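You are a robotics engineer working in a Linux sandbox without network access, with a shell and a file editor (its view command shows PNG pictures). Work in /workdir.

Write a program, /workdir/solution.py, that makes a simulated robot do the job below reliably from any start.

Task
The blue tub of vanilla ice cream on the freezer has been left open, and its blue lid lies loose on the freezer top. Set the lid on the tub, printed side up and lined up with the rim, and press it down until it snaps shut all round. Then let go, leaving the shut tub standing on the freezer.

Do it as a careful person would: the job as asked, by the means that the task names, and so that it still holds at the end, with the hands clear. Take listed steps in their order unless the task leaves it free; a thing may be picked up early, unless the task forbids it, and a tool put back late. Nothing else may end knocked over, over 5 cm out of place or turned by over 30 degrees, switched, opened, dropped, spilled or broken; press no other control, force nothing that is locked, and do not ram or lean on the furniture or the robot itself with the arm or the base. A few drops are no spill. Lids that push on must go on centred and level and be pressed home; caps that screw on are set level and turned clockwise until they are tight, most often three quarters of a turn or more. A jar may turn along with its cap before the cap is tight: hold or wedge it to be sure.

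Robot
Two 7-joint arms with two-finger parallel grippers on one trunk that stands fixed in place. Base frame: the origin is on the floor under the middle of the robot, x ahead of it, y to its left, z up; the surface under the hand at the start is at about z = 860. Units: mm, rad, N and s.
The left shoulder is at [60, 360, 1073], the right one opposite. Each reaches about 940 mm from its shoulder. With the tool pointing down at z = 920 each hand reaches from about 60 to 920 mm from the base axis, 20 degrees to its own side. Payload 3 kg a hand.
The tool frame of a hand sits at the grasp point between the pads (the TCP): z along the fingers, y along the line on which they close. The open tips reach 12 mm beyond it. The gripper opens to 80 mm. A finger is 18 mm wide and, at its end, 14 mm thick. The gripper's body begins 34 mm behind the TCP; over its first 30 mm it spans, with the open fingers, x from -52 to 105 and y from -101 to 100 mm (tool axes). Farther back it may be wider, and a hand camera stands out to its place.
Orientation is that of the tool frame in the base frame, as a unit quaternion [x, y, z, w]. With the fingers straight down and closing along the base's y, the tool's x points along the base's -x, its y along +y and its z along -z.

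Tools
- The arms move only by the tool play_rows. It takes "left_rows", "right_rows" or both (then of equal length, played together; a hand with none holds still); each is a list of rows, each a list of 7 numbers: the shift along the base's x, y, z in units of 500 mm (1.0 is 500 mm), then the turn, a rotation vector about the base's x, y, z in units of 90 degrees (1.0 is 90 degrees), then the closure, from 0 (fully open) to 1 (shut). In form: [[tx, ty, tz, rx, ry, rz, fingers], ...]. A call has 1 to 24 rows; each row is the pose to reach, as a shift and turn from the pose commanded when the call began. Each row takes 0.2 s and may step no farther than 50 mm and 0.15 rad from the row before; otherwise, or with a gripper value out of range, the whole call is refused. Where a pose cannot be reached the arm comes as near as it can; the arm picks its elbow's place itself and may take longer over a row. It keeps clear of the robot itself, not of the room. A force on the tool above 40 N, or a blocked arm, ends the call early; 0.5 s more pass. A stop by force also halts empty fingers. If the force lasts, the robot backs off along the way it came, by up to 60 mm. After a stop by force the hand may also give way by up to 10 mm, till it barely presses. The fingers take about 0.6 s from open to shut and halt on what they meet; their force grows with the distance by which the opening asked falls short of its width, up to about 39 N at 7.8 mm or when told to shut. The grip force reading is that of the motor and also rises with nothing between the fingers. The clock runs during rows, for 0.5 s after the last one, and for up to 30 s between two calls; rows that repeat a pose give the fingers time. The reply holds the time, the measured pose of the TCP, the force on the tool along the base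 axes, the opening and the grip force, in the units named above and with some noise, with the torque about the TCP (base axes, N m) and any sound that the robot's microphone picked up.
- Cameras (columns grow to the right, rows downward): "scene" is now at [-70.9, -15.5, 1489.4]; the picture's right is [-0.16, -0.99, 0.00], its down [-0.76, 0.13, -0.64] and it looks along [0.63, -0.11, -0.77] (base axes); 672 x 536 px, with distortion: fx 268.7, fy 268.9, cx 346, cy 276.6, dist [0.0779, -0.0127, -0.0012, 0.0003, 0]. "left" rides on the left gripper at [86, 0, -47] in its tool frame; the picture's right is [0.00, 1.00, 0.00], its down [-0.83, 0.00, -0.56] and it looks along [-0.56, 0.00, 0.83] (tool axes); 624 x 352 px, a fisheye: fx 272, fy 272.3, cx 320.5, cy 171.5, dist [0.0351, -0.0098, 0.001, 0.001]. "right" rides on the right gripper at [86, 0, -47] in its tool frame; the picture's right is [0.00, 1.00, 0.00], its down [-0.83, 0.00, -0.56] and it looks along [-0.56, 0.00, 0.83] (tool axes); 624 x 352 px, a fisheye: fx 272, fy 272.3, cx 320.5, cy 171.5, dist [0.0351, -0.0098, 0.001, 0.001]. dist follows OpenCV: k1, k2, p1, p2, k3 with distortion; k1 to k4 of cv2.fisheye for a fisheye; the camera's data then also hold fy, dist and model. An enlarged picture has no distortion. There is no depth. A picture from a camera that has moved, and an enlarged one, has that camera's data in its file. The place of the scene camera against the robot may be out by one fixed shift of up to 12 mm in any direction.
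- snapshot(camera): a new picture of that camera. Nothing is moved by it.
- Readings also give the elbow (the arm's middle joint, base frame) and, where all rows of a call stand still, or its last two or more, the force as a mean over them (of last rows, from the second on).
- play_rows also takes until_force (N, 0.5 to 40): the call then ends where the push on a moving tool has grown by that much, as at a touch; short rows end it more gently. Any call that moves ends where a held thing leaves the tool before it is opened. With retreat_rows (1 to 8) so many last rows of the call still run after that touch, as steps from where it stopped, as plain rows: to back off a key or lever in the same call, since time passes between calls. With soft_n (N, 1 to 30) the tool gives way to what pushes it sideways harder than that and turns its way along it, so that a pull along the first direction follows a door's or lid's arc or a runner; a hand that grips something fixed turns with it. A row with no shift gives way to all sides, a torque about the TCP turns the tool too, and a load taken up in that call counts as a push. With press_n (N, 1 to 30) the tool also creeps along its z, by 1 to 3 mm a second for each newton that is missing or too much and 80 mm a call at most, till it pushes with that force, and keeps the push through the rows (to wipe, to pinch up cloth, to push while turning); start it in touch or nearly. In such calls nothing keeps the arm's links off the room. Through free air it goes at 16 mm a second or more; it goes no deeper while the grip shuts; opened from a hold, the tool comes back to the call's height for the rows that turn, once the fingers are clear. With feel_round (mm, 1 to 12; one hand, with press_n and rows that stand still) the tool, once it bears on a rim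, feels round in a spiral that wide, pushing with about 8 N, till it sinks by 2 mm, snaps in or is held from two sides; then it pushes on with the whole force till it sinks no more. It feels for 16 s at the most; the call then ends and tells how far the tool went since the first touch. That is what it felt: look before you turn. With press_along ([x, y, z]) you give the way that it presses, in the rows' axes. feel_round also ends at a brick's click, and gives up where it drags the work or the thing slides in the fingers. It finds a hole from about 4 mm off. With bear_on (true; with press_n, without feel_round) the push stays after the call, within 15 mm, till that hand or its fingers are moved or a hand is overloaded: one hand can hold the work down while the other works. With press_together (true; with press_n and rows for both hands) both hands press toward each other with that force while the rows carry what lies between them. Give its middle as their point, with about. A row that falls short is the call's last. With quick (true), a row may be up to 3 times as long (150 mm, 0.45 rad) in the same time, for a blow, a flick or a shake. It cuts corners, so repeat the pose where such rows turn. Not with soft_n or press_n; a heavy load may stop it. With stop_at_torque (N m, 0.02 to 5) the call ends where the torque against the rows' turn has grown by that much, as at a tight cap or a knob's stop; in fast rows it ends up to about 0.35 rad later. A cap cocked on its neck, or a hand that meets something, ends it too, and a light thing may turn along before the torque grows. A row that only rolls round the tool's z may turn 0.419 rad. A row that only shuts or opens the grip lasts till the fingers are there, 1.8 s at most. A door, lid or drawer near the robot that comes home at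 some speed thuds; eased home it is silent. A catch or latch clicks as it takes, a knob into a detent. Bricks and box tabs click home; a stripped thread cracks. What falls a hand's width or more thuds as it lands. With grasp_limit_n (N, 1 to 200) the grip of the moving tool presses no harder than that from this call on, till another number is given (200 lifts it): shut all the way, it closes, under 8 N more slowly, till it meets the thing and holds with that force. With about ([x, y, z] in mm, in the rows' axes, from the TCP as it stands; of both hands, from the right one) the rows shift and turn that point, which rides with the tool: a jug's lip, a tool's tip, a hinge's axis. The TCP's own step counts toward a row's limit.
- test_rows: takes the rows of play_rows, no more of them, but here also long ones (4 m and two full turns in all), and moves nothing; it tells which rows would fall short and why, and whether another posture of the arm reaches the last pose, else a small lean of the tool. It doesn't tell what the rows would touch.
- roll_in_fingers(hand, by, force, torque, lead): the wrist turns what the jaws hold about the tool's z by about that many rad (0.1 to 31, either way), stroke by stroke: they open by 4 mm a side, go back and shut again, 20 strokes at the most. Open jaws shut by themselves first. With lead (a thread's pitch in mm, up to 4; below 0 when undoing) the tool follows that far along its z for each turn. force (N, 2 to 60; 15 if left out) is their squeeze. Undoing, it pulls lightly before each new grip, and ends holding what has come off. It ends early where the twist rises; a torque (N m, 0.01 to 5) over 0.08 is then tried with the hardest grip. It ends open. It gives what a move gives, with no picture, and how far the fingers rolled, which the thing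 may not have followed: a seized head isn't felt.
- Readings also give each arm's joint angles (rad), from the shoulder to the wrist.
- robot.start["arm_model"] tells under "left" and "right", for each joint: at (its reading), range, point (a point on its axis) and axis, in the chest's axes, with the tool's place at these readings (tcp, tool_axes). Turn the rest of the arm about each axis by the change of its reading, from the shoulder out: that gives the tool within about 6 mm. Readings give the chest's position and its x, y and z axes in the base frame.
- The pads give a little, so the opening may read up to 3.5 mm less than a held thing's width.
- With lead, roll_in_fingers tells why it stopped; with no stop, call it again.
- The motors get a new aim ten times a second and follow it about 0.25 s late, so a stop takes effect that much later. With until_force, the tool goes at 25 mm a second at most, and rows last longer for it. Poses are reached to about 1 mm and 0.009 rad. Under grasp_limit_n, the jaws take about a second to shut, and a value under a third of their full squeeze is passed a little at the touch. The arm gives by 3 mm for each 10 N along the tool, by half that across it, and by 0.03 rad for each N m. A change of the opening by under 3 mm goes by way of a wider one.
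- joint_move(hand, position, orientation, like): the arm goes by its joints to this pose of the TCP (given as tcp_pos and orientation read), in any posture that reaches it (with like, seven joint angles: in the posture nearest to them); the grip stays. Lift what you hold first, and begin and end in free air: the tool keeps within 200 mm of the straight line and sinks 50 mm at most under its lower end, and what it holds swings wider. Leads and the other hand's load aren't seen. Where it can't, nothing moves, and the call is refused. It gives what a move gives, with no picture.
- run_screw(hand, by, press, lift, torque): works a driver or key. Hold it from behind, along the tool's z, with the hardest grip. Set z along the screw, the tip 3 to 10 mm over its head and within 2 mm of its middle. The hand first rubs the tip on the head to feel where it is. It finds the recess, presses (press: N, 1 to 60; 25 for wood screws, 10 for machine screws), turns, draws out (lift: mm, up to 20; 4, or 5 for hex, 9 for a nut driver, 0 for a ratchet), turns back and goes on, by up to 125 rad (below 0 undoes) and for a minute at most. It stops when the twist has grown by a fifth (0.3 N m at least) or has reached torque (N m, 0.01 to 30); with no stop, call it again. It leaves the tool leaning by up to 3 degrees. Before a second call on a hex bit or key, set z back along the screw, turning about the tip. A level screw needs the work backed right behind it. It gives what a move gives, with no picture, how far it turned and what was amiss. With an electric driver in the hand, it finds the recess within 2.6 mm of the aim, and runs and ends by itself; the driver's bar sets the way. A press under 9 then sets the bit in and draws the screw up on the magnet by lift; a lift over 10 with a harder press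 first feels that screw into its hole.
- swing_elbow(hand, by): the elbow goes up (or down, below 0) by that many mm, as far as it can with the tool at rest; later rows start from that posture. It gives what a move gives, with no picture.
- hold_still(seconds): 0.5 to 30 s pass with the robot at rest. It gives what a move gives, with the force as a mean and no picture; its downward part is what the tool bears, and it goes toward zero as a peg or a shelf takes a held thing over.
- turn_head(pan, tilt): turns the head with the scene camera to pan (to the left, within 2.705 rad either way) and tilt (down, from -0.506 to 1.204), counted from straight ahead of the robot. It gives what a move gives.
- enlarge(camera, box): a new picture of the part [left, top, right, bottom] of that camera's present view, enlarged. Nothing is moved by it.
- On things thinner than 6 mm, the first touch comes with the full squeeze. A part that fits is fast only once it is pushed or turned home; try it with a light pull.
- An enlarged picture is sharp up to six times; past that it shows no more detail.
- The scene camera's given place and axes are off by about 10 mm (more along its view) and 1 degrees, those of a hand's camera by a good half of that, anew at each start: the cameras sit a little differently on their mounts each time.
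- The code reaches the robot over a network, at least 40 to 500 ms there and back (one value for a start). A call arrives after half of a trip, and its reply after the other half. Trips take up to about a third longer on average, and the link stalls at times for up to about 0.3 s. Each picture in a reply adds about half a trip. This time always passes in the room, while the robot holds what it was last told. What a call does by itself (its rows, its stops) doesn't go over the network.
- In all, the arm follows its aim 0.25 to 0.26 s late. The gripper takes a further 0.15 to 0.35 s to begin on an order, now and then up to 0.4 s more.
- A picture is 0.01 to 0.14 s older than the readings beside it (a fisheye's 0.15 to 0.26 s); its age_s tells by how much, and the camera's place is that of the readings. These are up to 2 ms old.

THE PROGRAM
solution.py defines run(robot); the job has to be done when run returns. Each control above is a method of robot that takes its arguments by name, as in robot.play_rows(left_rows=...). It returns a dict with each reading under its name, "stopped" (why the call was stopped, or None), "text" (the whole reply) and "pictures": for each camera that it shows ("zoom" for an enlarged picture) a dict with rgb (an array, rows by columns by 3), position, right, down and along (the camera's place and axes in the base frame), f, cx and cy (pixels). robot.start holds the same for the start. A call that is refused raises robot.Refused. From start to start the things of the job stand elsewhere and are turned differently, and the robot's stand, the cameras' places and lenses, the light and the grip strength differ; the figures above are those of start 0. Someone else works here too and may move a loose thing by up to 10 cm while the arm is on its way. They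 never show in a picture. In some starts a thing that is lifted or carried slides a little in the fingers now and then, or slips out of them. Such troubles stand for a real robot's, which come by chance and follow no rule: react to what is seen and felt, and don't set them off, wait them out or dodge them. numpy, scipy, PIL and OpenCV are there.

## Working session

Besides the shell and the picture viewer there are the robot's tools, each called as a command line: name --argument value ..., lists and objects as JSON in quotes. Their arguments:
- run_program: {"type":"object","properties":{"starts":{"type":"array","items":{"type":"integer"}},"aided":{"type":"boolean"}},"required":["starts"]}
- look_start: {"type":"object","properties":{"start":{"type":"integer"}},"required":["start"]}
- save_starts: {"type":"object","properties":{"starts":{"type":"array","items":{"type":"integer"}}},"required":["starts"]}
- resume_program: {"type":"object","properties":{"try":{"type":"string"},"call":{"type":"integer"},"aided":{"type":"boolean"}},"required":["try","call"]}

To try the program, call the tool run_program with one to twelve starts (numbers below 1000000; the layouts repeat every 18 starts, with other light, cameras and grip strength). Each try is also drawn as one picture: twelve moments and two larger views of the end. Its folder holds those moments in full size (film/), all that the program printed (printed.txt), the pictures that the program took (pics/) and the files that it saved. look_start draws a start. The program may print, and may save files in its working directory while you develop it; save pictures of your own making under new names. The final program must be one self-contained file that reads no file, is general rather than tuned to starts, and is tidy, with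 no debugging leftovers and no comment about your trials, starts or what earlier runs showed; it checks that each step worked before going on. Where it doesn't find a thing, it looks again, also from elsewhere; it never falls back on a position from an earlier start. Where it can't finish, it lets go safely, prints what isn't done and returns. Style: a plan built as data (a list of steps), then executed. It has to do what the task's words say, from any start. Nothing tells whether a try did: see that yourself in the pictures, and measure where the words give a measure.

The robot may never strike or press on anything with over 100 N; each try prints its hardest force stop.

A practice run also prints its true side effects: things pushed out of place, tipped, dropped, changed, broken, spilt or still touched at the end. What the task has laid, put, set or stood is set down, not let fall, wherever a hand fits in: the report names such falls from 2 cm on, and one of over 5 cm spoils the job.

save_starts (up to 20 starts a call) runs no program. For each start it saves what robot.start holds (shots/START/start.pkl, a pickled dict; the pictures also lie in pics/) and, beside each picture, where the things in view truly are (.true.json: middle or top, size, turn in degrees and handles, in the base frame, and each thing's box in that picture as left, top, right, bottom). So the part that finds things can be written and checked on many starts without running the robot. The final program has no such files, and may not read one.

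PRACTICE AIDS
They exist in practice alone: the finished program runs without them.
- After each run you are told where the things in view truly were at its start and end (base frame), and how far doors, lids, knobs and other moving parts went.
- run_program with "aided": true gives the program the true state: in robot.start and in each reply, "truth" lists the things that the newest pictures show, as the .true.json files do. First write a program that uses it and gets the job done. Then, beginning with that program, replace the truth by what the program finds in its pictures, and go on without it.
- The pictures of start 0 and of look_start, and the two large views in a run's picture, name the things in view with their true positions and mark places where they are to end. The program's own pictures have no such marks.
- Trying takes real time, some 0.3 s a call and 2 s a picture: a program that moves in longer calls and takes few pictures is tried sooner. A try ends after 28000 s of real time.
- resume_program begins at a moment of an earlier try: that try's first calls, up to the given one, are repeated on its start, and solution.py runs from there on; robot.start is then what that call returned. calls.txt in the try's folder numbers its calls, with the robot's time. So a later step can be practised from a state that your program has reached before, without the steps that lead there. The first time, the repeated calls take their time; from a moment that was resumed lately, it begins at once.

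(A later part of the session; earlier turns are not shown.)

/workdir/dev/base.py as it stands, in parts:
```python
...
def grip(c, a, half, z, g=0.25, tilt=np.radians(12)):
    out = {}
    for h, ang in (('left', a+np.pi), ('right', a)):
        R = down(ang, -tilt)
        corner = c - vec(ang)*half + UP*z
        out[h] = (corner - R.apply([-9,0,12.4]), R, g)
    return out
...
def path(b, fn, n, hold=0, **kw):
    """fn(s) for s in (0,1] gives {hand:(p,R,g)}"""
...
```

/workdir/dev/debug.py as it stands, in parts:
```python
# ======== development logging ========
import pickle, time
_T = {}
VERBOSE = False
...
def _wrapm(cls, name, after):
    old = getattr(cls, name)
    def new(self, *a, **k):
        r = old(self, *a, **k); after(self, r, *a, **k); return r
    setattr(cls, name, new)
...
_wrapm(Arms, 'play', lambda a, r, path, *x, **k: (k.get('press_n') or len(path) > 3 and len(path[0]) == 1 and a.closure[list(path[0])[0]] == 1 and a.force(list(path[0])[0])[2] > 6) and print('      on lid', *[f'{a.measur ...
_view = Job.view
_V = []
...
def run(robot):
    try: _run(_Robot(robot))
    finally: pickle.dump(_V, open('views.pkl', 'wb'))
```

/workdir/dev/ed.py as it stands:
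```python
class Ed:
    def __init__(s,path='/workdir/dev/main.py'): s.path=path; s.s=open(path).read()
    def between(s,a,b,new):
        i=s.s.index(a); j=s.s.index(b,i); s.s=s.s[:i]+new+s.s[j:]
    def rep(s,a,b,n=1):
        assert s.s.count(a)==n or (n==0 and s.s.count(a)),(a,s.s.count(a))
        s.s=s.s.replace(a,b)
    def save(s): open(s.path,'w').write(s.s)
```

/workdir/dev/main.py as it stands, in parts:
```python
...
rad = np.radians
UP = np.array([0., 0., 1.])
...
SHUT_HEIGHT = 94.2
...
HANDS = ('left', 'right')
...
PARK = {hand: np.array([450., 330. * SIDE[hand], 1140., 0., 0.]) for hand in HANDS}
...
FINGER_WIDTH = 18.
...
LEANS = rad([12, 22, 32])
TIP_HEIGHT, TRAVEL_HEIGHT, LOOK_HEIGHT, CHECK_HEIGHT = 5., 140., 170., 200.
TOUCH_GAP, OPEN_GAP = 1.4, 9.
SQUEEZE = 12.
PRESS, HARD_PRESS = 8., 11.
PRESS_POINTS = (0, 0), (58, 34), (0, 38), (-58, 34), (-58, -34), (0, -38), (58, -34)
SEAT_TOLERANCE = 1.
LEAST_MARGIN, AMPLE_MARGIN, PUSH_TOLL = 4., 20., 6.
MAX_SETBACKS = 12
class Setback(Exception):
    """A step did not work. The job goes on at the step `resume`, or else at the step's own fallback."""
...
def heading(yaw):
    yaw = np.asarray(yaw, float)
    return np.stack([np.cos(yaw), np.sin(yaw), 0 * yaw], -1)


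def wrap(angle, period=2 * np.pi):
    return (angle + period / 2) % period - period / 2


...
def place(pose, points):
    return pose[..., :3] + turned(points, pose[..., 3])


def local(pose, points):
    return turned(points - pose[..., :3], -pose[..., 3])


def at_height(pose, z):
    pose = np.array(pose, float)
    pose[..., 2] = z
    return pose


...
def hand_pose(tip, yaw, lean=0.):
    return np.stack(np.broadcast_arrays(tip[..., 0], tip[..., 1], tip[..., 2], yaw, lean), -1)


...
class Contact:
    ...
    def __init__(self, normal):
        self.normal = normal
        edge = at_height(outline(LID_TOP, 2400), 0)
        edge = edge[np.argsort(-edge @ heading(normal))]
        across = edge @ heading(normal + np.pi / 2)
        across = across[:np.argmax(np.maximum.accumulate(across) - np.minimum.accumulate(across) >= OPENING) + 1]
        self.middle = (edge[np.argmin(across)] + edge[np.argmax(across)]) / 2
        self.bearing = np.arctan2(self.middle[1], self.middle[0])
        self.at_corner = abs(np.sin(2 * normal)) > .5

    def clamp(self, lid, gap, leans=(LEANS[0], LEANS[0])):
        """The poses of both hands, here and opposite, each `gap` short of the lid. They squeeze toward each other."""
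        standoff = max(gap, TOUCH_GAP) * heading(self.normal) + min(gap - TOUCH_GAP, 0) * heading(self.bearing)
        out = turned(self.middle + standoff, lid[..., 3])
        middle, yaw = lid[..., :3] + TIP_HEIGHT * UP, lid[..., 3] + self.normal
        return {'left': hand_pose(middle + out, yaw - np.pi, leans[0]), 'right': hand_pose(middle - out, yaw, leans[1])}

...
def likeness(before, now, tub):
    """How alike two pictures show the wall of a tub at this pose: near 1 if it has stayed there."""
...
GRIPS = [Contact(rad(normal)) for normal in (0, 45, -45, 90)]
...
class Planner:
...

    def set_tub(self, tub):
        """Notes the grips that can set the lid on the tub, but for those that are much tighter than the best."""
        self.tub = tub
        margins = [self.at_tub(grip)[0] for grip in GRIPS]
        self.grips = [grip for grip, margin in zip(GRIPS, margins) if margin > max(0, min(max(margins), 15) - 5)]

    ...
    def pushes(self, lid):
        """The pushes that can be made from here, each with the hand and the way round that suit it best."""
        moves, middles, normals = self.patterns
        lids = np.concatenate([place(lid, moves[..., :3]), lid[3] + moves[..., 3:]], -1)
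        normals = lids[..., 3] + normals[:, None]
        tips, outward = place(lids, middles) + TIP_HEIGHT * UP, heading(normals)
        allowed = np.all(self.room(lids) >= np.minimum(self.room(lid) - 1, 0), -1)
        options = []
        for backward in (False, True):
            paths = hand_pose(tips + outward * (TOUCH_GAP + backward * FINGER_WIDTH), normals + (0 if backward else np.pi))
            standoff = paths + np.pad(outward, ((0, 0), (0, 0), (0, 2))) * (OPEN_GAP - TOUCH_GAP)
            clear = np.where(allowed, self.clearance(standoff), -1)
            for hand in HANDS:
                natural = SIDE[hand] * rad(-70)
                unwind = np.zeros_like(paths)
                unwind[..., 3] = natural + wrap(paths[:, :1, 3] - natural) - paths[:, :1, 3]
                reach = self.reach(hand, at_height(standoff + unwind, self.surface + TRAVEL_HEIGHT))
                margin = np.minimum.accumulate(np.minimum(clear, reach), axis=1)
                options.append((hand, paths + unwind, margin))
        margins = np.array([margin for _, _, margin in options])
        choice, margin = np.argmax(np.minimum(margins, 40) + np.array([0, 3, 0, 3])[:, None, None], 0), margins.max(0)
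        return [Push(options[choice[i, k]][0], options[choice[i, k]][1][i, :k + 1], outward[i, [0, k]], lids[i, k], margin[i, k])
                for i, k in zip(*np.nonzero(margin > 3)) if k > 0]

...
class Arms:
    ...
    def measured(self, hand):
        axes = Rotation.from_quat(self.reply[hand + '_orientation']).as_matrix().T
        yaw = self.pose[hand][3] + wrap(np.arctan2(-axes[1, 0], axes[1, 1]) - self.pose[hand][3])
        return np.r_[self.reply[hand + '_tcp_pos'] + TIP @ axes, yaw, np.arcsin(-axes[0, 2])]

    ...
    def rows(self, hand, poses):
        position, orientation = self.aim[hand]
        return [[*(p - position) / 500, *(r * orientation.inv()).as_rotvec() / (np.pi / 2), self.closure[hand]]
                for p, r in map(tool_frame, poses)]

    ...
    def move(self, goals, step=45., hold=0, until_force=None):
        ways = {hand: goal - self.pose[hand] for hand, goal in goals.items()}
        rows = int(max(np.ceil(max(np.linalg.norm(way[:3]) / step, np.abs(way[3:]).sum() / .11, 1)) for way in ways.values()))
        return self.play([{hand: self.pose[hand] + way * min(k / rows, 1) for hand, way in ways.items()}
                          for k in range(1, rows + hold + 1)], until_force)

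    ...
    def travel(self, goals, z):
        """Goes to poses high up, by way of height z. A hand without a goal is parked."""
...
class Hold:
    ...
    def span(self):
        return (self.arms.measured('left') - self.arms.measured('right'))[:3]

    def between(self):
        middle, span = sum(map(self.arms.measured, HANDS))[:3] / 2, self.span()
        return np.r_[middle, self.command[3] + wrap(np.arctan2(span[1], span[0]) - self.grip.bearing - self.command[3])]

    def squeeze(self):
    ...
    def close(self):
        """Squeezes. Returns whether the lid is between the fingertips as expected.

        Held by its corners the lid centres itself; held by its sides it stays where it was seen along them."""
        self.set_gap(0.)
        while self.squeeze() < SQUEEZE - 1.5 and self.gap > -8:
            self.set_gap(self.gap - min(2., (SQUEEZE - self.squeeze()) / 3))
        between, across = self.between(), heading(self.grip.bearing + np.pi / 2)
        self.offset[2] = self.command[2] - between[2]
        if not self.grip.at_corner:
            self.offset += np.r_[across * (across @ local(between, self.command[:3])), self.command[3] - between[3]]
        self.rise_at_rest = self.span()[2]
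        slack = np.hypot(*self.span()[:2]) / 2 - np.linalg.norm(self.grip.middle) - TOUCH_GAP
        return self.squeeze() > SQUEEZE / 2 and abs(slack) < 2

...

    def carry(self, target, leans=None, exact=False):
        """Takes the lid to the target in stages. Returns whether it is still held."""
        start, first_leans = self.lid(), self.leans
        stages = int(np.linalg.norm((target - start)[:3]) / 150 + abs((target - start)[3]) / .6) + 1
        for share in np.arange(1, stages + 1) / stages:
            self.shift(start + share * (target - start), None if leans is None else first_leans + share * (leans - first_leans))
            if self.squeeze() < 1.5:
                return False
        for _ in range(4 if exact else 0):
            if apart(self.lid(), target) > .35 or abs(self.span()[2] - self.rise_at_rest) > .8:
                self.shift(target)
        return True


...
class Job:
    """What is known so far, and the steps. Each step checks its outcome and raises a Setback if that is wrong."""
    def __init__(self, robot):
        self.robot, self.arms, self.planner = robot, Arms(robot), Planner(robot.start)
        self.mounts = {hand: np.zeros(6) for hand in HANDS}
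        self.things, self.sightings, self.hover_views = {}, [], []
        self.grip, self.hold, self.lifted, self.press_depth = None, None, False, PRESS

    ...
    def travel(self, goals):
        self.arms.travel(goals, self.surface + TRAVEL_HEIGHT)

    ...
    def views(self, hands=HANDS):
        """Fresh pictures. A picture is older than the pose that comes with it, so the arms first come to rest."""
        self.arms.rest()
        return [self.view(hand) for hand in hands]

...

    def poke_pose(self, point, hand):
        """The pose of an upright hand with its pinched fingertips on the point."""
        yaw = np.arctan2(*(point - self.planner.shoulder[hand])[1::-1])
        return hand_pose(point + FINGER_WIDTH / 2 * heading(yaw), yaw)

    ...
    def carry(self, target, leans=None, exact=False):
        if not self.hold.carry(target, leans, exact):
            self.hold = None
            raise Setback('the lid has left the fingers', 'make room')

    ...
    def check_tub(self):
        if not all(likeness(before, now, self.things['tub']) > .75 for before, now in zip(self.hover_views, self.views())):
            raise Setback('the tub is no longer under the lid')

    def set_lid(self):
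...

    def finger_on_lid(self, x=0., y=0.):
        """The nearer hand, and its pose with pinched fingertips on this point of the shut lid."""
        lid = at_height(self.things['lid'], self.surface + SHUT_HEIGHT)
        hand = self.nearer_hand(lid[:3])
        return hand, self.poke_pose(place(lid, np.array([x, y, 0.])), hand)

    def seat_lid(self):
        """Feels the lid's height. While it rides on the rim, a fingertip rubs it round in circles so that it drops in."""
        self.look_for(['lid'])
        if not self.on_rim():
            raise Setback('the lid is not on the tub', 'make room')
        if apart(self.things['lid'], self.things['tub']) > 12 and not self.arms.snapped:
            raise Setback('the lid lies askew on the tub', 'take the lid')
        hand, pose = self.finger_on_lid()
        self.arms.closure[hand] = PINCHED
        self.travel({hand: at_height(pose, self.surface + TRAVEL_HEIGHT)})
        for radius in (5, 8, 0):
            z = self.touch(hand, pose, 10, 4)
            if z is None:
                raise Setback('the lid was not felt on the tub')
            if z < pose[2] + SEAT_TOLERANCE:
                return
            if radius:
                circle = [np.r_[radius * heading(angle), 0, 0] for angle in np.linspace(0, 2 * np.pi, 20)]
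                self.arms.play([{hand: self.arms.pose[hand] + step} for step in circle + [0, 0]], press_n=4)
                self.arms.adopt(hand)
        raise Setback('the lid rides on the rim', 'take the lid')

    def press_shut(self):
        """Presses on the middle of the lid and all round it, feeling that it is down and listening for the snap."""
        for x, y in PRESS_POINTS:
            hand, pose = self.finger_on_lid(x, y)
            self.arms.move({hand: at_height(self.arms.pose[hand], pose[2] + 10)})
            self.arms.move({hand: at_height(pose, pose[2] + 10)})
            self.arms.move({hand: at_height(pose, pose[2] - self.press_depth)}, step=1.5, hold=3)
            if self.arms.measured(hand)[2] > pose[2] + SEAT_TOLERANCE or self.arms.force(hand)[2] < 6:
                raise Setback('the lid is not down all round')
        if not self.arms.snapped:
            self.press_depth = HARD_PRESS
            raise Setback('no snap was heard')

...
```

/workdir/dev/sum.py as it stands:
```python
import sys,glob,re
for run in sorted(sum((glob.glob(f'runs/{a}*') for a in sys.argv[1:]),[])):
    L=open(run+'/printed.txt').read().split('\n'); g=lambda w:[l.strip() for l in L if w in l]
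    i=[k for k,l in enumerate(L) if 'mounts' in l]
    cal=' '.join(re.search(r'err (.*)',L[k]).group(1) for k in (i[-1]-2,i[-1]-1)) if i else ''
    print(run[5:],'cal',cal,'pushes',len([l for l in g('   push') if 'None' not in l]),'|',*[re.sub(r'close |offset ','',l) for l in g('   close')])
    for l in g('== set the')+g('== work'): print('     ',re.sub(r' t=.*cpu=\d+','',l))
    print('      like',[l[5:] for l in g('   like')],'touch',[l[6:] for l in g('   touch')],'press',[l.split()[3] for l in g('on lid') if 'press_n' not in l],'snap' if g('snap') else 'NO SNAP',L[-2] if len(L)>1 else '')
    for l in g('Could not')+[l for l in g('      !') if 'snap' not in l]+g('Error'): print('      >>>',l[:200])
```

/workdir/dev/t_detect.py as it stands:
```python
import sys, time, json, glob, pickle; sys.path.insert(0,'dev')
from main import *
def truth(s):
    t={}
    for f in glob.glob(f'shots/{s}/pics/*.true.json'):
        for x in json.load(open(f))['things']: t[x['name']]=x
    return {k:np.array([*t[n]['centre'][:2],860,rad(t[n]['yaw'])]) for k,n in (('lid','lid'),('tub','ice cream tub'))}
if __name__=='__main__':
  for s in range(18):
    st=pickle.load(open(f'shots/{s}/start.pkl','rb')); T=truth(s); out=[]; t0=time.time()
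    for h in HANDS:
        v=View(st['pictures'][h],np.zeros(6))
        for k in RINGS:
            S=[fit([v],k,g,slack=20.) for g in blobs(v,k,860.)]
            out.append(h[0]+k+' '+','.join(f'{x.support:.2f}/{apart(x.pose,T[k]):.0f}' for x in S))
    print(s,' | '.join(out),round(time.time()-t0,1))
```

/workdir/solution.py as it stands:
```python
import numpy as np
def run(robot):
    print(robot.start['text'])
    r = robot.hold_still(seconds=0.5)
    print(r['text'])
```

```bash
cd /workdir && cat > /tmp/e1.py <<'EOF'
import sys; sys.path.insert(0,'dev')
from ed import Ed
e=Ed()
e.rep("TIP_HEIGHT, TRAVEL_HEIGHT, LOOK_HEIGHT, CHECK_HEIGHT = 5., 140., 170., 200.",
      "PUSH_HEIGHT, GRIP_HEIGHT, TRAVEL_HEIGHT, LOOK_HEIGHT, CHECK_HEIGHT = 5., 6.3, 140., 170., 200.")
e.rep("place(lids, middles) + TIP_HEIGHT * UP","place(lids, middles) + PUSH_HEIGHT * UP")
e.rep("TIP_HEIGHT","GRIP_HEIGHT",0)
e.rep("SEAT_TOLERANCE = 1.\n","SEAT_TOLERANCE = 1.5\nLEAST_LIKENESS = .6\n")
e.rep("SQUEEZE = 12.\n","SQUEEZE, CORNER_TURN = 12., rad(2.5)\n")
e.rep("""        middle, span = sum(map(self.arms.measured, HANDS))[:3] / 2, self.span()
        return np.r_[middle, self.command[3] + wrap(np.arctan2(span[1], span[0]) - self.grip.bearing - self.command[3])]
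""","""        mean = sum(map(self.arms.measured, HANDS)) / 2
        return np.r_[mean[:3], mean[3] + np.pi / 2 - self.grip.normal]
""")
e.rep("""        Held by its corners the lid centres itself; held by its sides it stays where it was seen along them.\"\"\"""",
"""        Held by its corners the lid centres itself and turns a little; held by its sides it stays where it was seen along them.\"\"\"""")
e.rep("""        between, across = self.between(), heading(self.grip.bearing + np.pi / 2)
        self.offset[2] = self.command[2] - between[2]
        if not self.grip.at_corner:
            self.offset += np.r_[across * (across @ local(between, self.command[:3])), self.command[3] - between[3]]
""","""        seen, across = local(self.between(), self.command[:3]), heading(self.grip.normal + np.pi / 2)
        corner = np.sin(2 * self.grip.normal)
        self.offset = np.r_[across * (across @ seen) * (1 - abs(corner)) + seen[2] * UP, -CORNER_TURN * corner]
""")
e.rep("        self.at_corner = abs(np.sin(2 * normal)) > .5\n","")
e.rep("""        if not all(likeness(before, now, self.things['tub']) > .75 for before, now in zip(self.hover_views, self.views())):
            raise Setback('the tub is no longer under the lid')
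""","""        earlier, self.tub_views = self.tub_views, self.views()
        if not all(likeness(before, now, self.things['tub']) > LEAST_LIKENESS for before, now in zip(earlier, self.tub_views)):
            raise Setback('the tub is no longer under the lid')
""")
e.rep("hover_views","tub_views",2)
e.between("    def poke_pose(self","    def carry(self, target, leans=None, exact=False):\n        if not self.hold","")
e.rep("""    def set_tub(self, tub):""","""    def fingertip_on(self, points):
        \"\"\"The hand that reaches these points with the least lean, and its poses with pinched fingertips on them.\"\"\"
        options = []
        for hand, lean in product(HANDS, (0., *LEANS)):
            yaw = np.arctan2(*(points[0] - self.shoulder[hand])[1::-1])
            poses = hand_pose(points + FINGER_WIDTH * (heading(yaw) / 2 + np.sin(lean) * UP), yaw, lean)
            reach = self.reach(hand, at_height(poses, self.surface + TRAVEL_HEIGHT)).min()
            options.append((min(reach, 5), -lean, reach, hand, poses))
        return max(options, key=lambda option: option[:3])[3:]

    def set_tub(self, tub):""")
e.between("    def finger_on_lid(self","    def seat_lid","""    def finger_on_lid(self):
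        \"\"\"A hand, and its poses on the middle of the shut lid and on the points round it.\"\"\"
        lid = at_height(self.things['lid'], self.surface + SHUT_HEIGHT)
        return self.planner.fingertip_on(place(lid, np.pad(PRESS_POINTS, ((0, 0), (0, 1)))))

""")
e.rep("        hand, pose = self.finger_on_lid()\n","        hand, (pose, *_) = self.finger_on_lid()\n")
e.rep("""        for x, y in PRESS_POINTS:
            hand, pose = self.finger_on_lid(x, y)
""","""        hand, poses = self.finger_on_lid()
        for pose in poses:
""")
e.save()
EOF
python3 /tmp/e1.py && python3 dev/t_plan.py 2>&1 | tail -20 && cat dev/main.py dev/debug.py > solution.py
```

```text
0 [0, -45] 1 r0(14)->[-100.  -26.],29 => grip 0 margin 22 tub 91 [12. 12.] 0.0 ['1', '2', '2', '1', '1']
1 [45, 90] 4 r180(22)->[-104.  -13.],0 r0(34)->[-30. -22.],0 r180(36)->[-119.  -33.],0 r-45(11)->[-115.  -47.],0 => grip 45 margin 15 tub 33 [12. 12.] 3.8 ['3', '5', '5', '4', '5']
2 [0, 45, 90] 1 r90(61)->[  0. -15.],0 => grip 0 margin 23 tub 112 [12. 12.] 0.0 ['1', '1', '1', '1', '1']
3 [0, 45] 0  => grip 0 margin 18 tub 81 [12. 12.] 0.0 ['0', '0', '0', '0', '0']
4 [0, 45] 1 r45(48)->[ -8. -29.],0 => grip 0 margin 26 tub 36 [12. 12.] 0.0 ['1', '1', '1', '1', '1']
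5 [90] 1 r180(36)->[-125.   43.],-38 => grip 90 margin 18 tub 47 [12. 12.] 0.0 ['1', '1', '1', '1', '2']
6 [0, -45] 1 r45(7)->[-57. -48.],21 => grip 0 margin 25 tub 42 [12. 12.] 0.0 ['1', '1', '2', '1', '1']
7 [45] 1 r180(21)->[-45.   5.],-13 => grip 45 margin 26 tub 69 [12. 12.] 0.0 ['1', '1', '1', '1', '1']
8 [90] 2 r0(14)->[-125.  -43.],38 r83(209)->[-120.  -29.],42 => grip 90 margin 20 tub 116 [12. 12.] 0.5 ['2', '3', '3', '2', '2']
9 [-45] 4 r-45(31)->[-25.  17.],-8 r172(6)->[-115.   20.],4 r139(24)->[-72. -22.],-4 r41(26)->[-122.  -56.],13 => grip -45 margin 20 tub 38 [12. 12.] 3.8 ['4', '4', '5', '4', '4']
10 [0, -45] 1 r180(80)->[-45.  -5.],13 => grip 0 margin 21 tub 74 [12. 12.] 0.0 ['1', '1', '1', '1', '1']
11 [45] 1 r180(36)->[-45.   5.],-13 => grip 45 margin 26 tub 78 [12. 12.] 0.0 ['1', '1', '1', '1', '1']
12 [45] 2 r-45(39)->[-20.  22.],-4 r-4(17)->[-110.   18.],-4 => grip 45 margin 20 tub 48 [12. 12.] 0.2 ['2', '2', '2', '2', '2']
13 [-45, 90] 1 r0(31)->[-113.  -34.],34 => grip -45 margin 20 tub 52 [12. 12.] 0.0 ['1', '2', '1', '1', '1']
14 [0, -45] 0  => grip 0 margin 24 tub 14 [12. 32.] 0.0 ['0', '0', '0', '0', '0']
15 [-45, 90] 1 r0(48)->[-89. -11.],22 => grip -45 margin 22 tub 49 [12. 12.] 0.0 ['1', '1', '1', '1', '1']
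16 [-45] 1 r180(36)->[-45.  -1.],11 => grip -45 margin 22 tub 51 [12. 12.] 0.0 ['1', '1', '2', '1', '1']
17 [-45, 90] 2 r-45(32)->[-47.  37.],-17 r163(32)->[-116.   65.],-36 => grip 90 margin 21 tub 45 [12. 12.] 0.5 ['2', '2', '2', '2', '2']
(40, 11, 4)
```

```bash
cd /workdir && python3 - <<'EOF'
s=open('dev/debug.py').read()
s=s.replace("import pickle, time\n","import pickle, time, builtins\n_LOG = []\ndef print(*a):\n    line = ' '.join(map(str, a)); _LOG.append(line)\n    if not line.startswith((' ', '==')): builtins.print(line)\n")
s=s.replace("    finally: pickle.dump(_V, open('views.pkl', 'wb'))","    finally:\n        pickle.dump(_V, open('views.pkl', 'wb')); open('log.txt', 'w').write('\\n'.join(_LOG) + '\\n')")
s=s.replace("_view = Job.view","_wrapm(Job, 'descend', lambda j, r, goals: print('   low', [round(float(j.arms.measured(h)[2] - 860 - 18 * np.sin(j.arms.pose[h][4])), 1) for h in goals]))\n_view = Job.view")
open('dev/debug.py','w').write(s)
s=open('dev/sum.py').read()
s=s.replace("printed.txt","log.txt").replace("    for l in g('== set the')+g('== work')","    print('      low',[l[4:] for l in g('   low')][-2:],'held',[l.split('err')[-1] for l in g('   held')][-2:])\n    for l in g('== work')")
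open('dev/sum.py','w').write(s)
EOF
cat dev/main.py dev/debug.py > solution.py; python3 -c "import solution"
```

```text
(no output)
```

run_program --starts '[21,22,23,28,29,31,33,34]' --aided true

```text
start 21: the program ran to its end; ended at 176 s after 106 calls; force stops 0; side effects: none; picture: runs/024_start21/film.png
truly, at the start (base frame, mm): ice cream tub middle [692.0, 168.0, 905.0], turned 68.0 degrees; lid middle [700.0, -150.0, 865.0], turned -90.0 degrees
truly, at the end (base frame, mm): ice cream tub middle [692.0, 167.0, 905.0], turned 68.0 degrees; lid middle [692.0, 166.0, 949.0], turned -112.0 degrees
truly, parts that move: left chest thermostat dial turns from 0 (shut) to 180 (open) degrees: 90 at the start, 90 to 90 on the way, 90 at the end; left freezer lid turns from 0 (shut) to 56 (open) degrees: -0 at the start, -0 to -0 on the way, -0 at the end; left carton flap turns from 0 (shut) to 190 (open) degrees: 234.1 at the start, 234.1 to 234.1 on the way, 234.1 at the end
The tub is shut.

start 22: the program ran to its end; ended at 219 s after 114 calls; force stops 0; side effects: none; picture: runs/024_start22/film.png
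truly, at the start (base frame, mm): ice cream tub middle [623.0, 139.0, 905.0], turned 45.0 degrees; lid middle [650.0, -150.0, 865.0], turned -90.0 degrees
truly, at the end (base frame, mm): ice cream tub middle [624.0, 138.0, 905.0], turned 45.0 degrees; lid middle [624.0, 138.0, 949.0], turned -136.0 degrees
truly, parts that move: left chest thermostat dial turns from 0 (shut) to 180 (open) degrees: 90 at the start, 90 to 90 on the way, 90 at the end; left freezer lid turns from 0 (shut) to 56 (open) degrees: -0 at the start, -0 to -0 on the way, -0 at the end; left carton flap turns from 0 (shut) to 190 (open) degrees: 234.1 at the start, 234.1 to 234.1 on the way, 234.1 at the end; front carton flap turns from 0 (shut) to 190 (open) degrees: 255.9 at the start, 255.9 to 255.9 on the way, 255.9 at the end
The tub is shut.

start 23: the program ran to its end; ended at 164 s after 91 calls; force stops 0; side effects: ice cream tub/cap is still touched; picture: runs/024_start23/film.png
truly, at the start (base frame, mm): ice cream tub middle [648.0, 167.0, 905.0], turned 9.0 degrees; lid middle [700.0, -150.0, 865.0], turned -90.0 degrees
truly, at the end (base frame, mm): ice cream tub middle [648.0, 167.0, 905.0], turned 9.0 degrees; lid middle [597.0, -105.0, 879.0], turned -128.0 degrees; left chest thermostat dial middle [486.0, -70.0, 668.0], turned to 90.0 degrees (shut 0.0, open 180.0); left freezer lid middle [1064.0, -3.0, 827.0], turned to -0.0 degrees (shut 0.0, open 56.0)
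truly, parts that move: left chest thermostat dial turns from 0 (shut) to 180 (open) degrees: 90 at the start, 90 to 90 on the way, 90 at the end; left freezer lid turns from 0 (shut) to 56 (open) degrees: -0 at the start, -0 to -0 on the way, -0 at the end; left carton flap turns from 0 (shut) to 190 (open) degrees: 234.1 at the start, 234.1 to 234.1 on the way, 234.1 at the end
Could not take the lid: a hand did not reach its place
Could not make room: row 1 steps farther than a row can; nothing moved
Could not make room: row 1 steps farther than a row can; nothing moved
Could not make room: row 1 steps farther than a row can; nothing moved
Could not make room: row 1 steps farther than a row can; nothing moved
Could not make room: row 1 steps farther than a row can; nothing moved
Could not make room: row 1 steps farther than a row can; nothing moved
Could not make room: row 1 steps farther than a row can; nothing moved
Could not make room: row 1 steps farther than a row can; nothing moved
Could not make room: row 1 steps farther than a row can; nothing moved
Could not make room: row 1 steps farther than a row can; nothing moved
Could not make room: 3.0225155303717157 is not a number from -3 to 3
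Not done: make room, take the lid, bring the lid over the tub, set the lid on the rim, work the lid into its seat, press the lid shut, see that the tub stands shut

start 28: the program ran to its end; ended at 212 s after 113 calls; force stops 0; side effects: none; picture: runs/024_start28/film.png
truly, at the start (base frame, mm): ice cream tub middle [633.0, 76.0, 905.0], turned -66.0 degrees; lid middle [650.0, -200.0, 865.0], turned -90.0 degrees
truly, at the end (base frame, mm): ice cream tub middle [633.0, 75.0, 905.0], turned -66.0 degrees; lid middle [633.0, 75.0, 949.0], turned -67.0 degrees
truly, parts that move: left chest thermostat dial turns from 0 (shut) to 180 (open) degrees: 90 at the start, 90 to 90 on the way, 90 at the end; left freezer lid turns from 0 (shut) to 56 (open) degrees: -0 at the start, -0 to -0 on the way, -0 at the end; left carton flap turns from 0 (shut) to 190 (open) degrees: 234.1 at the start, 234.1 to 234.1 on the way, 234.1 at the end
The tub is shut.

start 29: the program ran to its end; ended at 202 s after 118 calls; force stops 0; side effects: none; picture: runs/024_start29/film.png
truly, at the start (base frame, mm): ice cream tub middle [680.0, 148.0, 905.0], turned -153.0 degrees; lid middle [700.0, -150.0, 865.0], turned -90.0 degrees
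truly, at the end (base frame, mm): ice cream tub middle [681.0, 147.0, 905.0], turned -153.0 degrees; lid middle [680.0, 147.0, 949.0], turned -152.0 degrees
truly, parts that move: left chest thermostat dial turns from 0 (shut) to 180 (open) degrees: 90 at the start, 90 to 90 on the way, 90 at the end; left freezer lid turns from 0 (shut) to 56 (open) degrees: -0 at the start, -0 to -0 on the way, -0 at the end; left carton flap turns from 0 (shut) to 190 (open) degrees: 234.1 at the start, 234.1 to 234.1 on the way, 234.1 at the end
The tub is shut.

start 31: the program ran to its end; ended at 205 s after 131 calls; force stops 0; side effects: none; picture: runs/024_start31/film.png
truly, at the start (base frame, mm): ice cream tub middle [667.0, 81.0, 905.0], turned -33.0 degrees; lid middle [700.0, -150.0, 865.0], turned -90.0 degrees
truly, at the end (base frame, mm): ice cream tub middle [686.0, 157.0, 905.0], turned -38.0 degrees; lid middle [686.0, 157.0, 949.0], turned -39.0 degrees
truly, parts that move: left chest thermostat dial turns from 0 (shut) to 180 (open) degrees: 90 at the start, 90 to 90 on the way, 90 at the end; left freezer lid turns from 0 (shut) to 56 (open) degrees: -0 at the start, -0 to -0 on the way, -0 at the end; left carton flap turns from 0 (shut) to 190 (open) degrees: 234.1 at the start, 234.1 to 234.1 on the way, 234.1 at the end
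Could not set the lid on the rim: the tub is no longer under the lid
The tub is shut.

start 33: the program ran to its end; ended at 195 s after 114 calls; force stops 0; side effects: none; picture: runs/024_start33/film.png
truly, at the start (base frame, mm): ice cream tub middle [668.0, 73.0, 905.0], turned -31.0 degrees; lid middle [700.0, -200.0, 865.0], turned -90.0 degrees
truly, at the end (base frame, mm): ice cream tub middle [668.0, 73.0, 905.0], turned -32.0 degrees; lid middle [668.0, 73.0, 949.0], turned -33.0 degrees
truly, parts that move: left chest thermostat dial turns from 0 (shut) to 180 (open) degrees: 90 at the start, 90 to 90 on the way, 90 at the end; left freezer lid turns from 0 (shut) to 56 (open) degrees: -0 at the start, -0 to -0 on the way, -0 at the end; left carton flap turns from 0 (shut) to 190 (open) degrees: 234.1 at the start, 234.1 to 234.1 on the way, 234.1 at the end
The tub is shut.

start 34: the program ran to its end; ended at 266 s after 134 calls; force stops 0; side effects: none; picture: runs/024_start34/film.png
truly, at the start (base frame, mm): ice cream tub middle [699.0, 179.0, 905.0], turned 111.0 degrees; lid middle [700.0, -150.0, 865.0], turned -90.0 degrees
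truly, at the end (base frame, mm): ice cream tub middle [615.0, 148.0, 905.0], turned 109.0 degrees; lid middle [615.0, 148.0, 949.0], turned -73.0 degrees
truly, parts that move: left chest thermostat dial turns from 0 (shut) to 180 (open) degrees: 90 at the start, 90 to 90 on the way, 90 at the end; left freezer lid turns from 0 (shut) to 56 (open) degrees: -0 at the start, -0 to -0 on the way, -0 at the end; left carton flap turns from 0 (shut) to 190 (open) degrees: 234.1 at the start, 234.1 to 234.1 on the way, 234.1 at the end
Could not set the lid on the rim: the tub is no longer under the lid
The tub is shut.
```

```bash
cd /workdir && python3 dev/sum.py 024; cut -c1-260 runs/024_start23/log.txt | head -40
```

```text
024_start21 cal [-0.2, 0.2, -0.8, -0.1] [0.2, 0.1, -0.8, 0.3] pushes 0 | True grip 0 gap -5.8 F 11.5 slack 0.14 [0.0, 1.38, -6.31, -0.0] dz 1.4
      low ['[2.3, 1.8]'] held [' [-0.9, 0.2, -1.2, -1.0]', ' [-0.7, 0.1, 0.2, -0.9]']
      == work the lid into its seat lid-tub [-1.3  0.6] yaw 0 z [945.0, 954.0] tilt 0 tub [693.0, 167.0] 68.0
      like ['0.95', '0.99', '0.99', '1.0'] touch ['94.24'] press ['16N', '14N', '16N', '15N', '15N', '14N', '15N'] snap The tub is shut.
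024_start22 cal [0.3, 0.4, -0.7, -0.1] [0.8, 0.3, -0.7, 0.5] pushes 1 | True grip 0 gap -5.0 F 11.3 slack 0.16 [0.0, 1.64, -6.69, -0.0] dz -1.6
      low ['[4.2]', '[0.9, 1.6]'] held [' [-1.0, 1.4, -1.1, 0.1]', ' [-1.2, 0.5, -0.4, 0.3]']
      == work the lid into its seat lid-tub [0. 0.] yaw -1 z [945.0, 954.0] tilt 0 tub [623.0, 138.0] 45.0
      like ['0.94', '0.99', '0.99', '1.0'] touch ['94.0'] press ['16N', '16N', '17N', '17N', '16N', '15N', '15N'] snap The tub is shut.
024_start23 cal [0.6, -0.5, -0.3, -0.1] [0.8, -0.7, -0.3, -0.5] pushes 2 | True grip 90 gap -3.0 F 11.7 slack 1.16 [0.75, -0.0, -6.89, -0.0] dz -1.7
      low ['[5.4]', '[2.3, 2.4]'] held []
      like [] touch [] press [] NO SNAP Not done: make room, take the lid, bring the lid over the tub, set the lid on the rim, work the lid into its seat, press the lid shut, see that the tub stands shut
      >>> Could not take the lid: a hand did not reach its place
      >>> Could not make room: row 1 steps farther than a row can; nothing moved
      >>> Could not make room: row 1 steps farther than a row can; nothing moved
      >>> Could not make room: row 1 steps farther than a row can; nothing moved
      >>> Could not make room: row 1 steps farther than a row can; nothing moved
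      >>> Could not make room: row 1 steps farther than a row can; nothing moved
      >>> Could not make room: row 1 steps farther than a row can; nothing moved
      >>> Could not make room: row 1 steps farther than a row can; nothing moved
      >>> Could not make room: row 1 steps farther than a row can; nothing moved
      >>> Could not make room: row 1 steps farther than a row can; nothing moved
      >>> Could not make room: row 1 steps farther than a row can; nothing moved
      >>> Could not make room: 3.0225155303717157 is not a number from -3 to 3
      >>> ! 78 158.8 ['left hand out of reach, approached as far as the arm can: row 1 (row 1: the arm would meet the other arm; short by 13.0 mm and 0.0 rad)']
024_start28 cal [0.9, -0.5, 0.2, -0.3] [1.3, -0.8, 0.2, 0.6] pushes 1 | True grip -45 gap -3.1 F 11.0 slack 1.59 [0.0, 0.0, -6.42, 2.5] dz -0.1
      low ['[5.0]', '[1.8, 3.2]'] held [' [0.9, 0.3, 1.1, -0.1]', ' [1.3, 0.2, 1.7, -0.0]']
      == work the lid into its seat lid-tub [ 0.9 -0.4] yaw -1 z [945.0, 954.0] tilt 0 tub [633.0, 76.0] -66.0
      like ['0.98', '0.95', '0.99', '0.97'] touch ['94.4'] press ['14N', '17N', '16N', '14N', '13N', '14N', '15N'] snap The tub is shut.
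024_start29 cal [0.6, 0.1, -0.6, -0.1] [0.9, -0.1, -0.6, -0.3] pushes 1 | True grip 45 gap -4.5 F 12.3 slack 0.67 [-0.0, 0.0, -5.94, -2.5] dz -0.3
      low ['[5.0]', '[1.1, 2.7]'] held [' [0.4, 0.2, -0.8, -0.1]', ' [-0.4, -0.4, 0.1, -0.2]']
      == work the lid into its seat lid-tub [0. 0.] yaw 1 z [945.0, 954.0] tilt 0 tub [680.0, 147.0] -153.0
      like ['0.96', '0.97', '0.96', '0.97'] touch ['94.06'] press ['12N', '16N', '16N', '17N', '14N', '12N', '12N'] snap The tub is shut.
024_start31 cal [0.3, -0.5, -0.9, -0.0] [0.5, -0.8, -0.9, 0.1] pushes 1 | True grip -45 gap -3.0 F 10.6 slack 1.1 [0.0, 0.0, -6.01, 2.5] dz -0.1
      low ['[3.0]', '[2.9, 2.5]'] held [' [0.3, 0.1, -0.8, -0.2]', ' [-0.4, 0.6, -0.0, 0.7]']
      == work the lid into its seat lid-tub [-0.6  0.8] yaw -1 z [945.0, 954.0] tilt 0 tub [685.0, 157.0] -38.0
      like ['-0.36', '0.98', '0.94', '0.98', '0.96'] touch ['93.88'] press ['16N', '17N', '16N', '15N', '13N', '14N', '16N'] snap The tub is shut.
      >>> Could not set the lid on the rim: the tub is no longer under the lid
024_start33 cal [0.3, -1.0, -0.4, -0.2] [0.5, -0.9, -0.4, -0.1] pushes 1 | True grip -45 gap -3.5 F 10.5 slack 1.37 [0.0, 0.0, -6.4, 2.5] dz 0.0
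      low ['[6.0]', '[1.4, 2.0]'] held [' [-0.3, 0.2, -0.2, -0.4]', ' [0.2, 0.6, -0.1, -0.4]']
      == work the lid into its seat lid-tub [-0.8 -0.5] yaw -1 z [945.0, 954.0] tilt 0 tub [668.0, 73.0] -32.0
      like ['0.99', '0.96', '1.0', '0.96'] touch ['93.94'] press ['14N', '15N', '14N', '13N', '11N', '14N', '15N'] snap The tub is shut.
024_start34 cal [0.2, 0.6, -0.7, -0.2] [0.4, 0.6, -0.7, -0.2] pushes 1 | True grip -45 gap -4.0 F 11.7 slack 0.84 [0.0, 0.0, -5.88, 2.5] dz -0.4
      low ['[4.5]', '[2.5, 1.3]'] held [' [0.2, 0.0, -0.2, -0.2]', ' [-0.6, -0.1, 0.4, -0.4]']
      == work the lid into its seat lid-tub [0. 0.] yaw -1 z [945.0, 954.0] tilt 0 tub [614.0, 149.0] 108.0
      like ['-0.57', '0.97', '0.98', '0.94', '0.91'] touch ['94.11'] press ['17N', '18N', '19N', '17N', '17N', '18N', '18N'] snap The tub is shut.
      >>> Could not set the lid on the rim: the tub is no longer under the lid
== find the things t=0 call=0 cpu=0 
   note lid [705.2, -157.9, -4.4, 90.8] 
   note tub [647.3, 169.1, 3.8, 9.1] 
   note lid [689.9, -150.0, -5.8, 90.2] 
   note tub [638.0, 172.4, -11.2, 7.8] 
== calibrate the cameras t=0 call=0 cpu=1 
   note lid [700.6, -150.5, -0.3, 89.9]  err [0.6, -0.5, -0.3, -0.1]
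   note tub [648.8, 166.3, -0.3, 8.5]  err [0.8, -0.7, -0.3, -0.5]
   mounts {'left': [0.8, 0.2, -0.3, -2.1, -3.8, 3.0], 'right': [-0.3, -0.3, -0.7, -2.8, 11.4, 2.1]} 14
== survey the freezer top t=55.9 call=32 cpu=5 
   ledge ([498.7, 7.9, -0.3, 0.0], 266.0)
== make room t=55.9 call=32 cpu=6 
   note lid [700.2, -150.3, -0.3, 89.8]  err [0.2, -0.3, -0.3, -0.2]
   note tub [648.6, 166.4, -0.3, 8.4]  err [0.6, -0.6, -0.3, -0.6]
   push ('right', 180, 10, [575.0, -107.0, -0.3, 52.0])
   low [5.7]
   note lid [575.0, -107.0, -0.3, 52.0]  err [-8.0, -14.0, -0.3, -4.0]
   note lid [583.5, -93.2, -0.3, 56.3]  err [0.5, -0.2, -0.3, 0.3]
   note tub [648.4, 165.4, -0.3, 188.2]  err [0.4, -1.6, -0.3, -0.8]
   push ('right', -34, 2, [595.7, -102.0, -0.3, 52.1])
   low [5.4]
   note lid [595.7, -102.0, -0.3, 52.1]  err [-1.3, 1.0, -0.3, 0.1]
   note lid [597.8, -103.3, -0.3, 52.5]  err [0.8, -0.3, -0.3, 0.5]
   note tub [648.7, 165.6, -0.3, 188.2]  err [0.7, -1.4, -0.3, -0.8]
   push None
== take the lid t=127.8 call=62 cpu=7 
   low [2.3, 2.4]
   close True grip 90 gap -3.0 F 11.7 slack 1.16 offset [0.75, -0.0, -6.89, -0.0] dz -1.7
      ! 78 158.8 ['left hand out of reach, approached as far as the arm can: row 1 (row 1: the arm would meet the other arm; short by 13.0 mm and 0.0 rad)']
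Could not take the lid: a hand did not reach its place
== make room t=158.8 call=78 cpu=7 lid-tub [ -92.9 -260.7] yaw 43 z [866.0, 892.0] tilt 8 tub [648.0, 167.0] 9.0
Could not make room: row 1 steps farther than a row can; nothing moved
== make room t=158.8 call=78 cpu=7 lid-tub [ -92.9 -260.7] yaw 43 z [866.0, 892.0] tilt 8 tub [648.0, 167.0] 9.0
Could not make room: row 1 steps farther than a row can; nothing moved
== make room t=158.8 call=78 cpu=7 lid-tub [ -92.9 -260.7] yaw 43 z [866.0, 892.0] tilt 8 tub [648.0, 167.0] 9.0
Could not make room: row 1 steps farther than a row can; nothing moved
== make room t=158.8 call=78 cpu=7 lid-tub [ -92.9 -260.7] yaw 43 z [866.0, 892.0] tilt 8 tub [648.0, 167.0] 9.0
Could not make room: row 1 steps farther than a row can; nothing moved
== make room t=158.8 call=78 cpu=7 lid-tub [ -92.9 -260.7] yaw 43 z [866.0, 892.0] tilt 8 tub [648.0, 167.0] 9.0
Could not make room: row 1 steps farther than a row can; nothing moved
```

View /workdir/runs/024_start23/film.png

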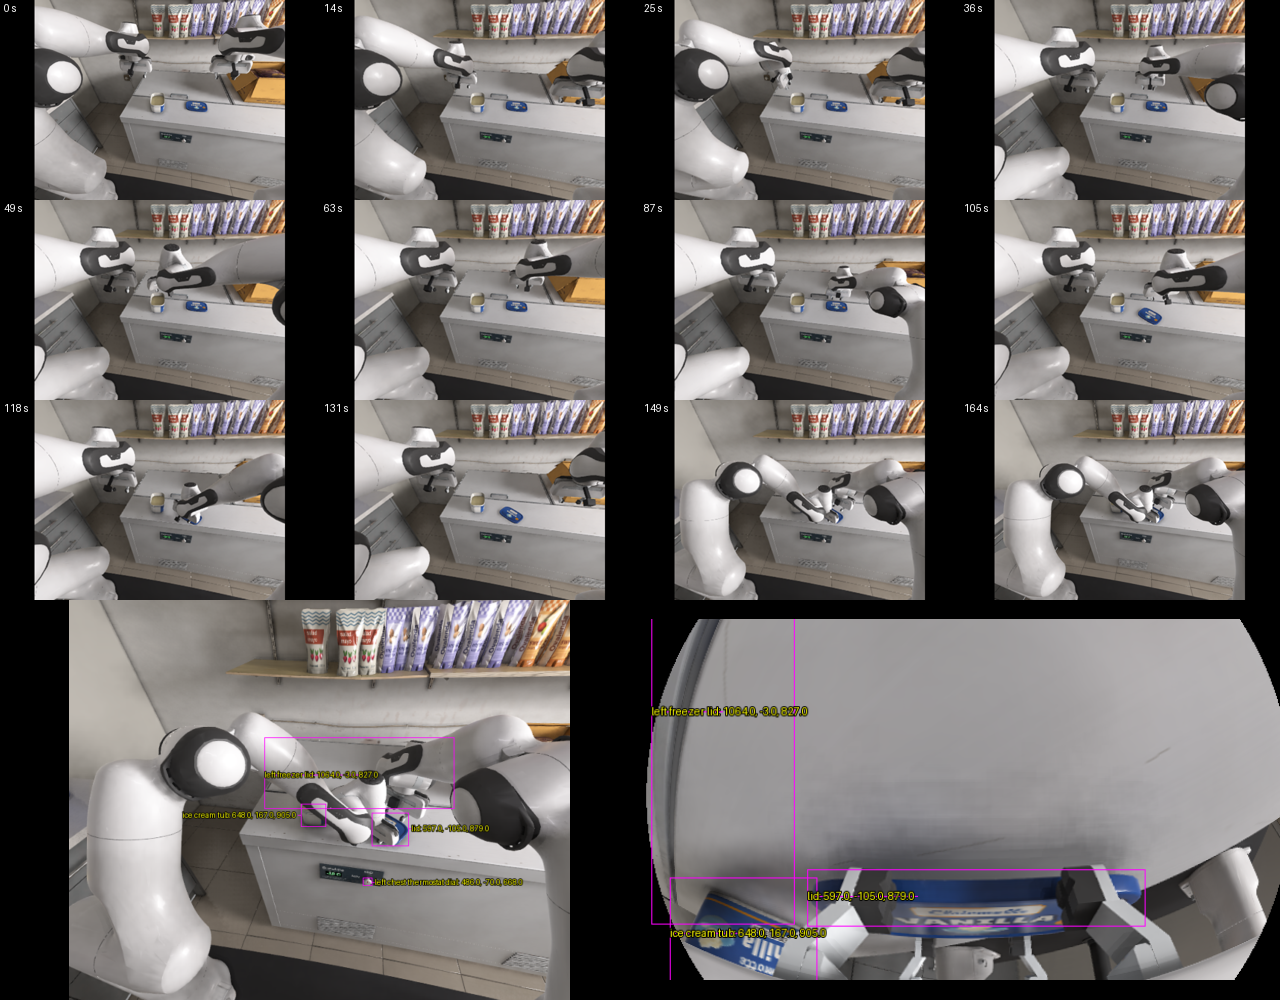

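```bash
cd /workdir && cat > /tmp/exp.py <<'EOF'

import re
def run(robot):
    job = Job(robot); a = job.arms
    job.travel({})
    first = True
    for (x, y, z) in ((600, -100, 860), (600, -220, 860), (700, -150, 860), (650, 150, 950), (720, 50, 950)):
        for grip in GRIPS[::-1]:
            out = []
            for cross in (-68, -60, -50, -35, 0, 35, 50, 60, 68):
                square = np.arctan2(y, x) + np.pi / 2
                ang = max(grip.normal, grip.bearing) if cross > 0 else min(grip.normal, grip.bearing)
                lid = np.array([x, y, z, square + rad(cross) - ang])
                gaps = np.arange(30, -34, -3.)
                far = grip.clamp(lid, 40.)
                path = [{h: np.r_[(far[h][:3] + PARK[h][:3]) / 2, far[h][3:]] for h in HANDS}]
                path = [{h: (PARK[h] + path[0][h]) / 2 for h in HANDS}] + path + [grip.clamp(lid, g) for g in gaps]
                try:
                    r = robot.test_rows(**{h + '_rows': a.rows(h, [p[h] for p in path]) for h in HANDS})
                except robot.Refused as e:
                    out.append('ref'); continue
                t = r['text']
                if first: print(t); first = False
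                m = [int(k) for k in re.findall(r'row (\d+): the arm would meet the other', t)]
                o = set(re.findall(r'row \d+: ([a-z ]+)', t)) - {'the arm would meet the other arm'}
                out.append((str(int(gaps[min(m) - 3])) if m and min(m) > 2 else 'XX' if m else '--') + ('*' if o else ''))
            print((x, y, z), round(np.degrees(grip.normal)), out)
EOF
cat dev/main.py /tmp/exp.py > solution.py
```

```text
(no output)
```

run_program --starts '[23]' --aided true

```text
start 23: the program ran to its end; ended at 65 s after 181 calls; force stops 0; side effects: none; picture: runs/025_start23/film.png
truly, at the start (base frame, mm): ice cream tub middle [648.0, 167.0, 905.0], turned 9.0 degrees; lid middle [700.0, -150.0, 865.0], turned -90.0 degrees
truly, at the end (base frame, mm): ice cream tub middle [648.0, 167.0, 905.0], turned 9.0 degrees; lid middle [700.0, -150.0, 865.0], turned -90.0 degrees
every row is in reach
(600, -100, 860) 90 ['--', '--', '--', '--', '--', '--', '--', '--', '--']
(600, -100, 860) -45 ['--', '--', '--', '--', '--', '--', '--', '--', '--']
(600, -100, 860) 45 ['--', '--', '--', '--', '--', '--', '--', '--', '--']
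(600, -100, 860) 0 ['-33*', '--', '--', '--', '--', '--', '--', '--', '--']
(600, -220, 860) 90 ['--*', '--*', '--*', '--*', '--', '-15', '--', '--', '--']
(600, -220, 860) -45 ['--*', '--*', '--*', '--*', '--', '--', '--', '--', '--']
(600, -220, 860) 45 ['--*', '--*', '--*', '--', '--', '--', '--', '--', '-21']
(600, -220, 860) 0 ['--*', '--*', '--*', '--*', '--', '--', '--', '--', '--']
(700, -150, 860) 90 ['--*', '--*', '--*', '--*', '--', '--', '--', '--', '--']
(700, -150, 860) -45 ['--*', '--*', '--*', '--*', '--', '--', '--', '--', '--']
(700, -150, 860) 45 ['--*', '--*', '--*', '--*', '--', '--', '-27', '--', '--']
(700, -150, 860) 0 ['--*', '--*', '--*', '--*', '--', '--', '--', '--', '--']
(650, 150, 950) 90 ['--', '--', '--', '--', '--', '--*', '--*', '--*', '--*']
(650, 150, 950) -45 ['--', '--', '--', '--', '--', '--', '--*', '--*', '--*']
(650, 150, 950) 45 ['--', '--', '--', '--', '--', '--', '--*', '--*', '--*']
(650, 150, 950) 0 ['--', '--', '--', '--', '--', '--*', '--*', '--*', '--*']
(720, 50, 950) 90 ['--*', '--*', '-33', '--', '--', '-30*', '--*', '--*', '-30*']
(720, 50, 950) -45 ['--*', '--*', '--', '--', '--', '--', '--*', '--*', '--*']
(720, 50, 950) 45 ['--*', '--', '--', '--', '--', '--', '--*', '--*', '--*']
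(720, 50, 950) 0 ['--*', '--*', '--*', '--', '--', '--*', '--*', '--*', '--*']
```

```bash
cd /workdir && cat > /tmp/exp.py <<'EOF'

import re
def run(robot):
    job = Job(robot); a = job.arms
    job.travel({})
    for (x, y, z) in ((600, -100, 1000), (600, -220, 1000), (680, 120, 1000)):
        for grip in GRIPS[::-1]:
            out = []
            for cross in (-68, -55, -35, 0, 35, 50, 60, 68):
                square = np.arctan2(y, x) + np.pi / 2
                ang = max(grip.normal, grip.bearing) if cross > 0 else min(grip.normal, grip.bearing)
                lid = np.array([x, y, z, square + rad(cross) - ang])
                far = grip.clamp(lid, 15.)
                if min(job.planner.reach(h, far[h]) for h in HANDS) < 0:
                    out.append(f'{cross}:far'); continue
                try:
                    if out and out[-1][-3:] not in ('far', 'set'):
                        a.move(grip.clamp(last, 40.)); a.move(grip.clamp(lid, 40.)); a.move(far)
                    else: job.travel(far)
                except Setback:
                    out.append(f'{cross}:set'); continue
                last = lid
                res = []
                for h in HANDS:
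                    for way in (np.r_[heading(far[h][3]), 0, 0], np.r_[UP, 0, 0]):
                        base = far[h] + np.r_[heading(far[h][3]), 0, 0] * (30 if way[2] else 0)
                        t = robot.test_rows(**{h + '_rows': a.rows(h, [base + way * 4 * k for k in range(1, 25)])})['text']
                        m = [int(k) for k in re.findall(r'row (\d+): the arm would meet the other', t)]
                        res.append(min(m) * 4 - (0 if way[2] else 30) if m else 99)
                out.append(f'{cross}:{min(res[0], res[2])}/up{res[1]},{res[3]}')
            print((x, y, z), round(np.degrees(grip.normal)), ' '.join(out))
EOF
cat dev/main.py /tmp/exp.py > solution.py
```

```text
(no output)
```

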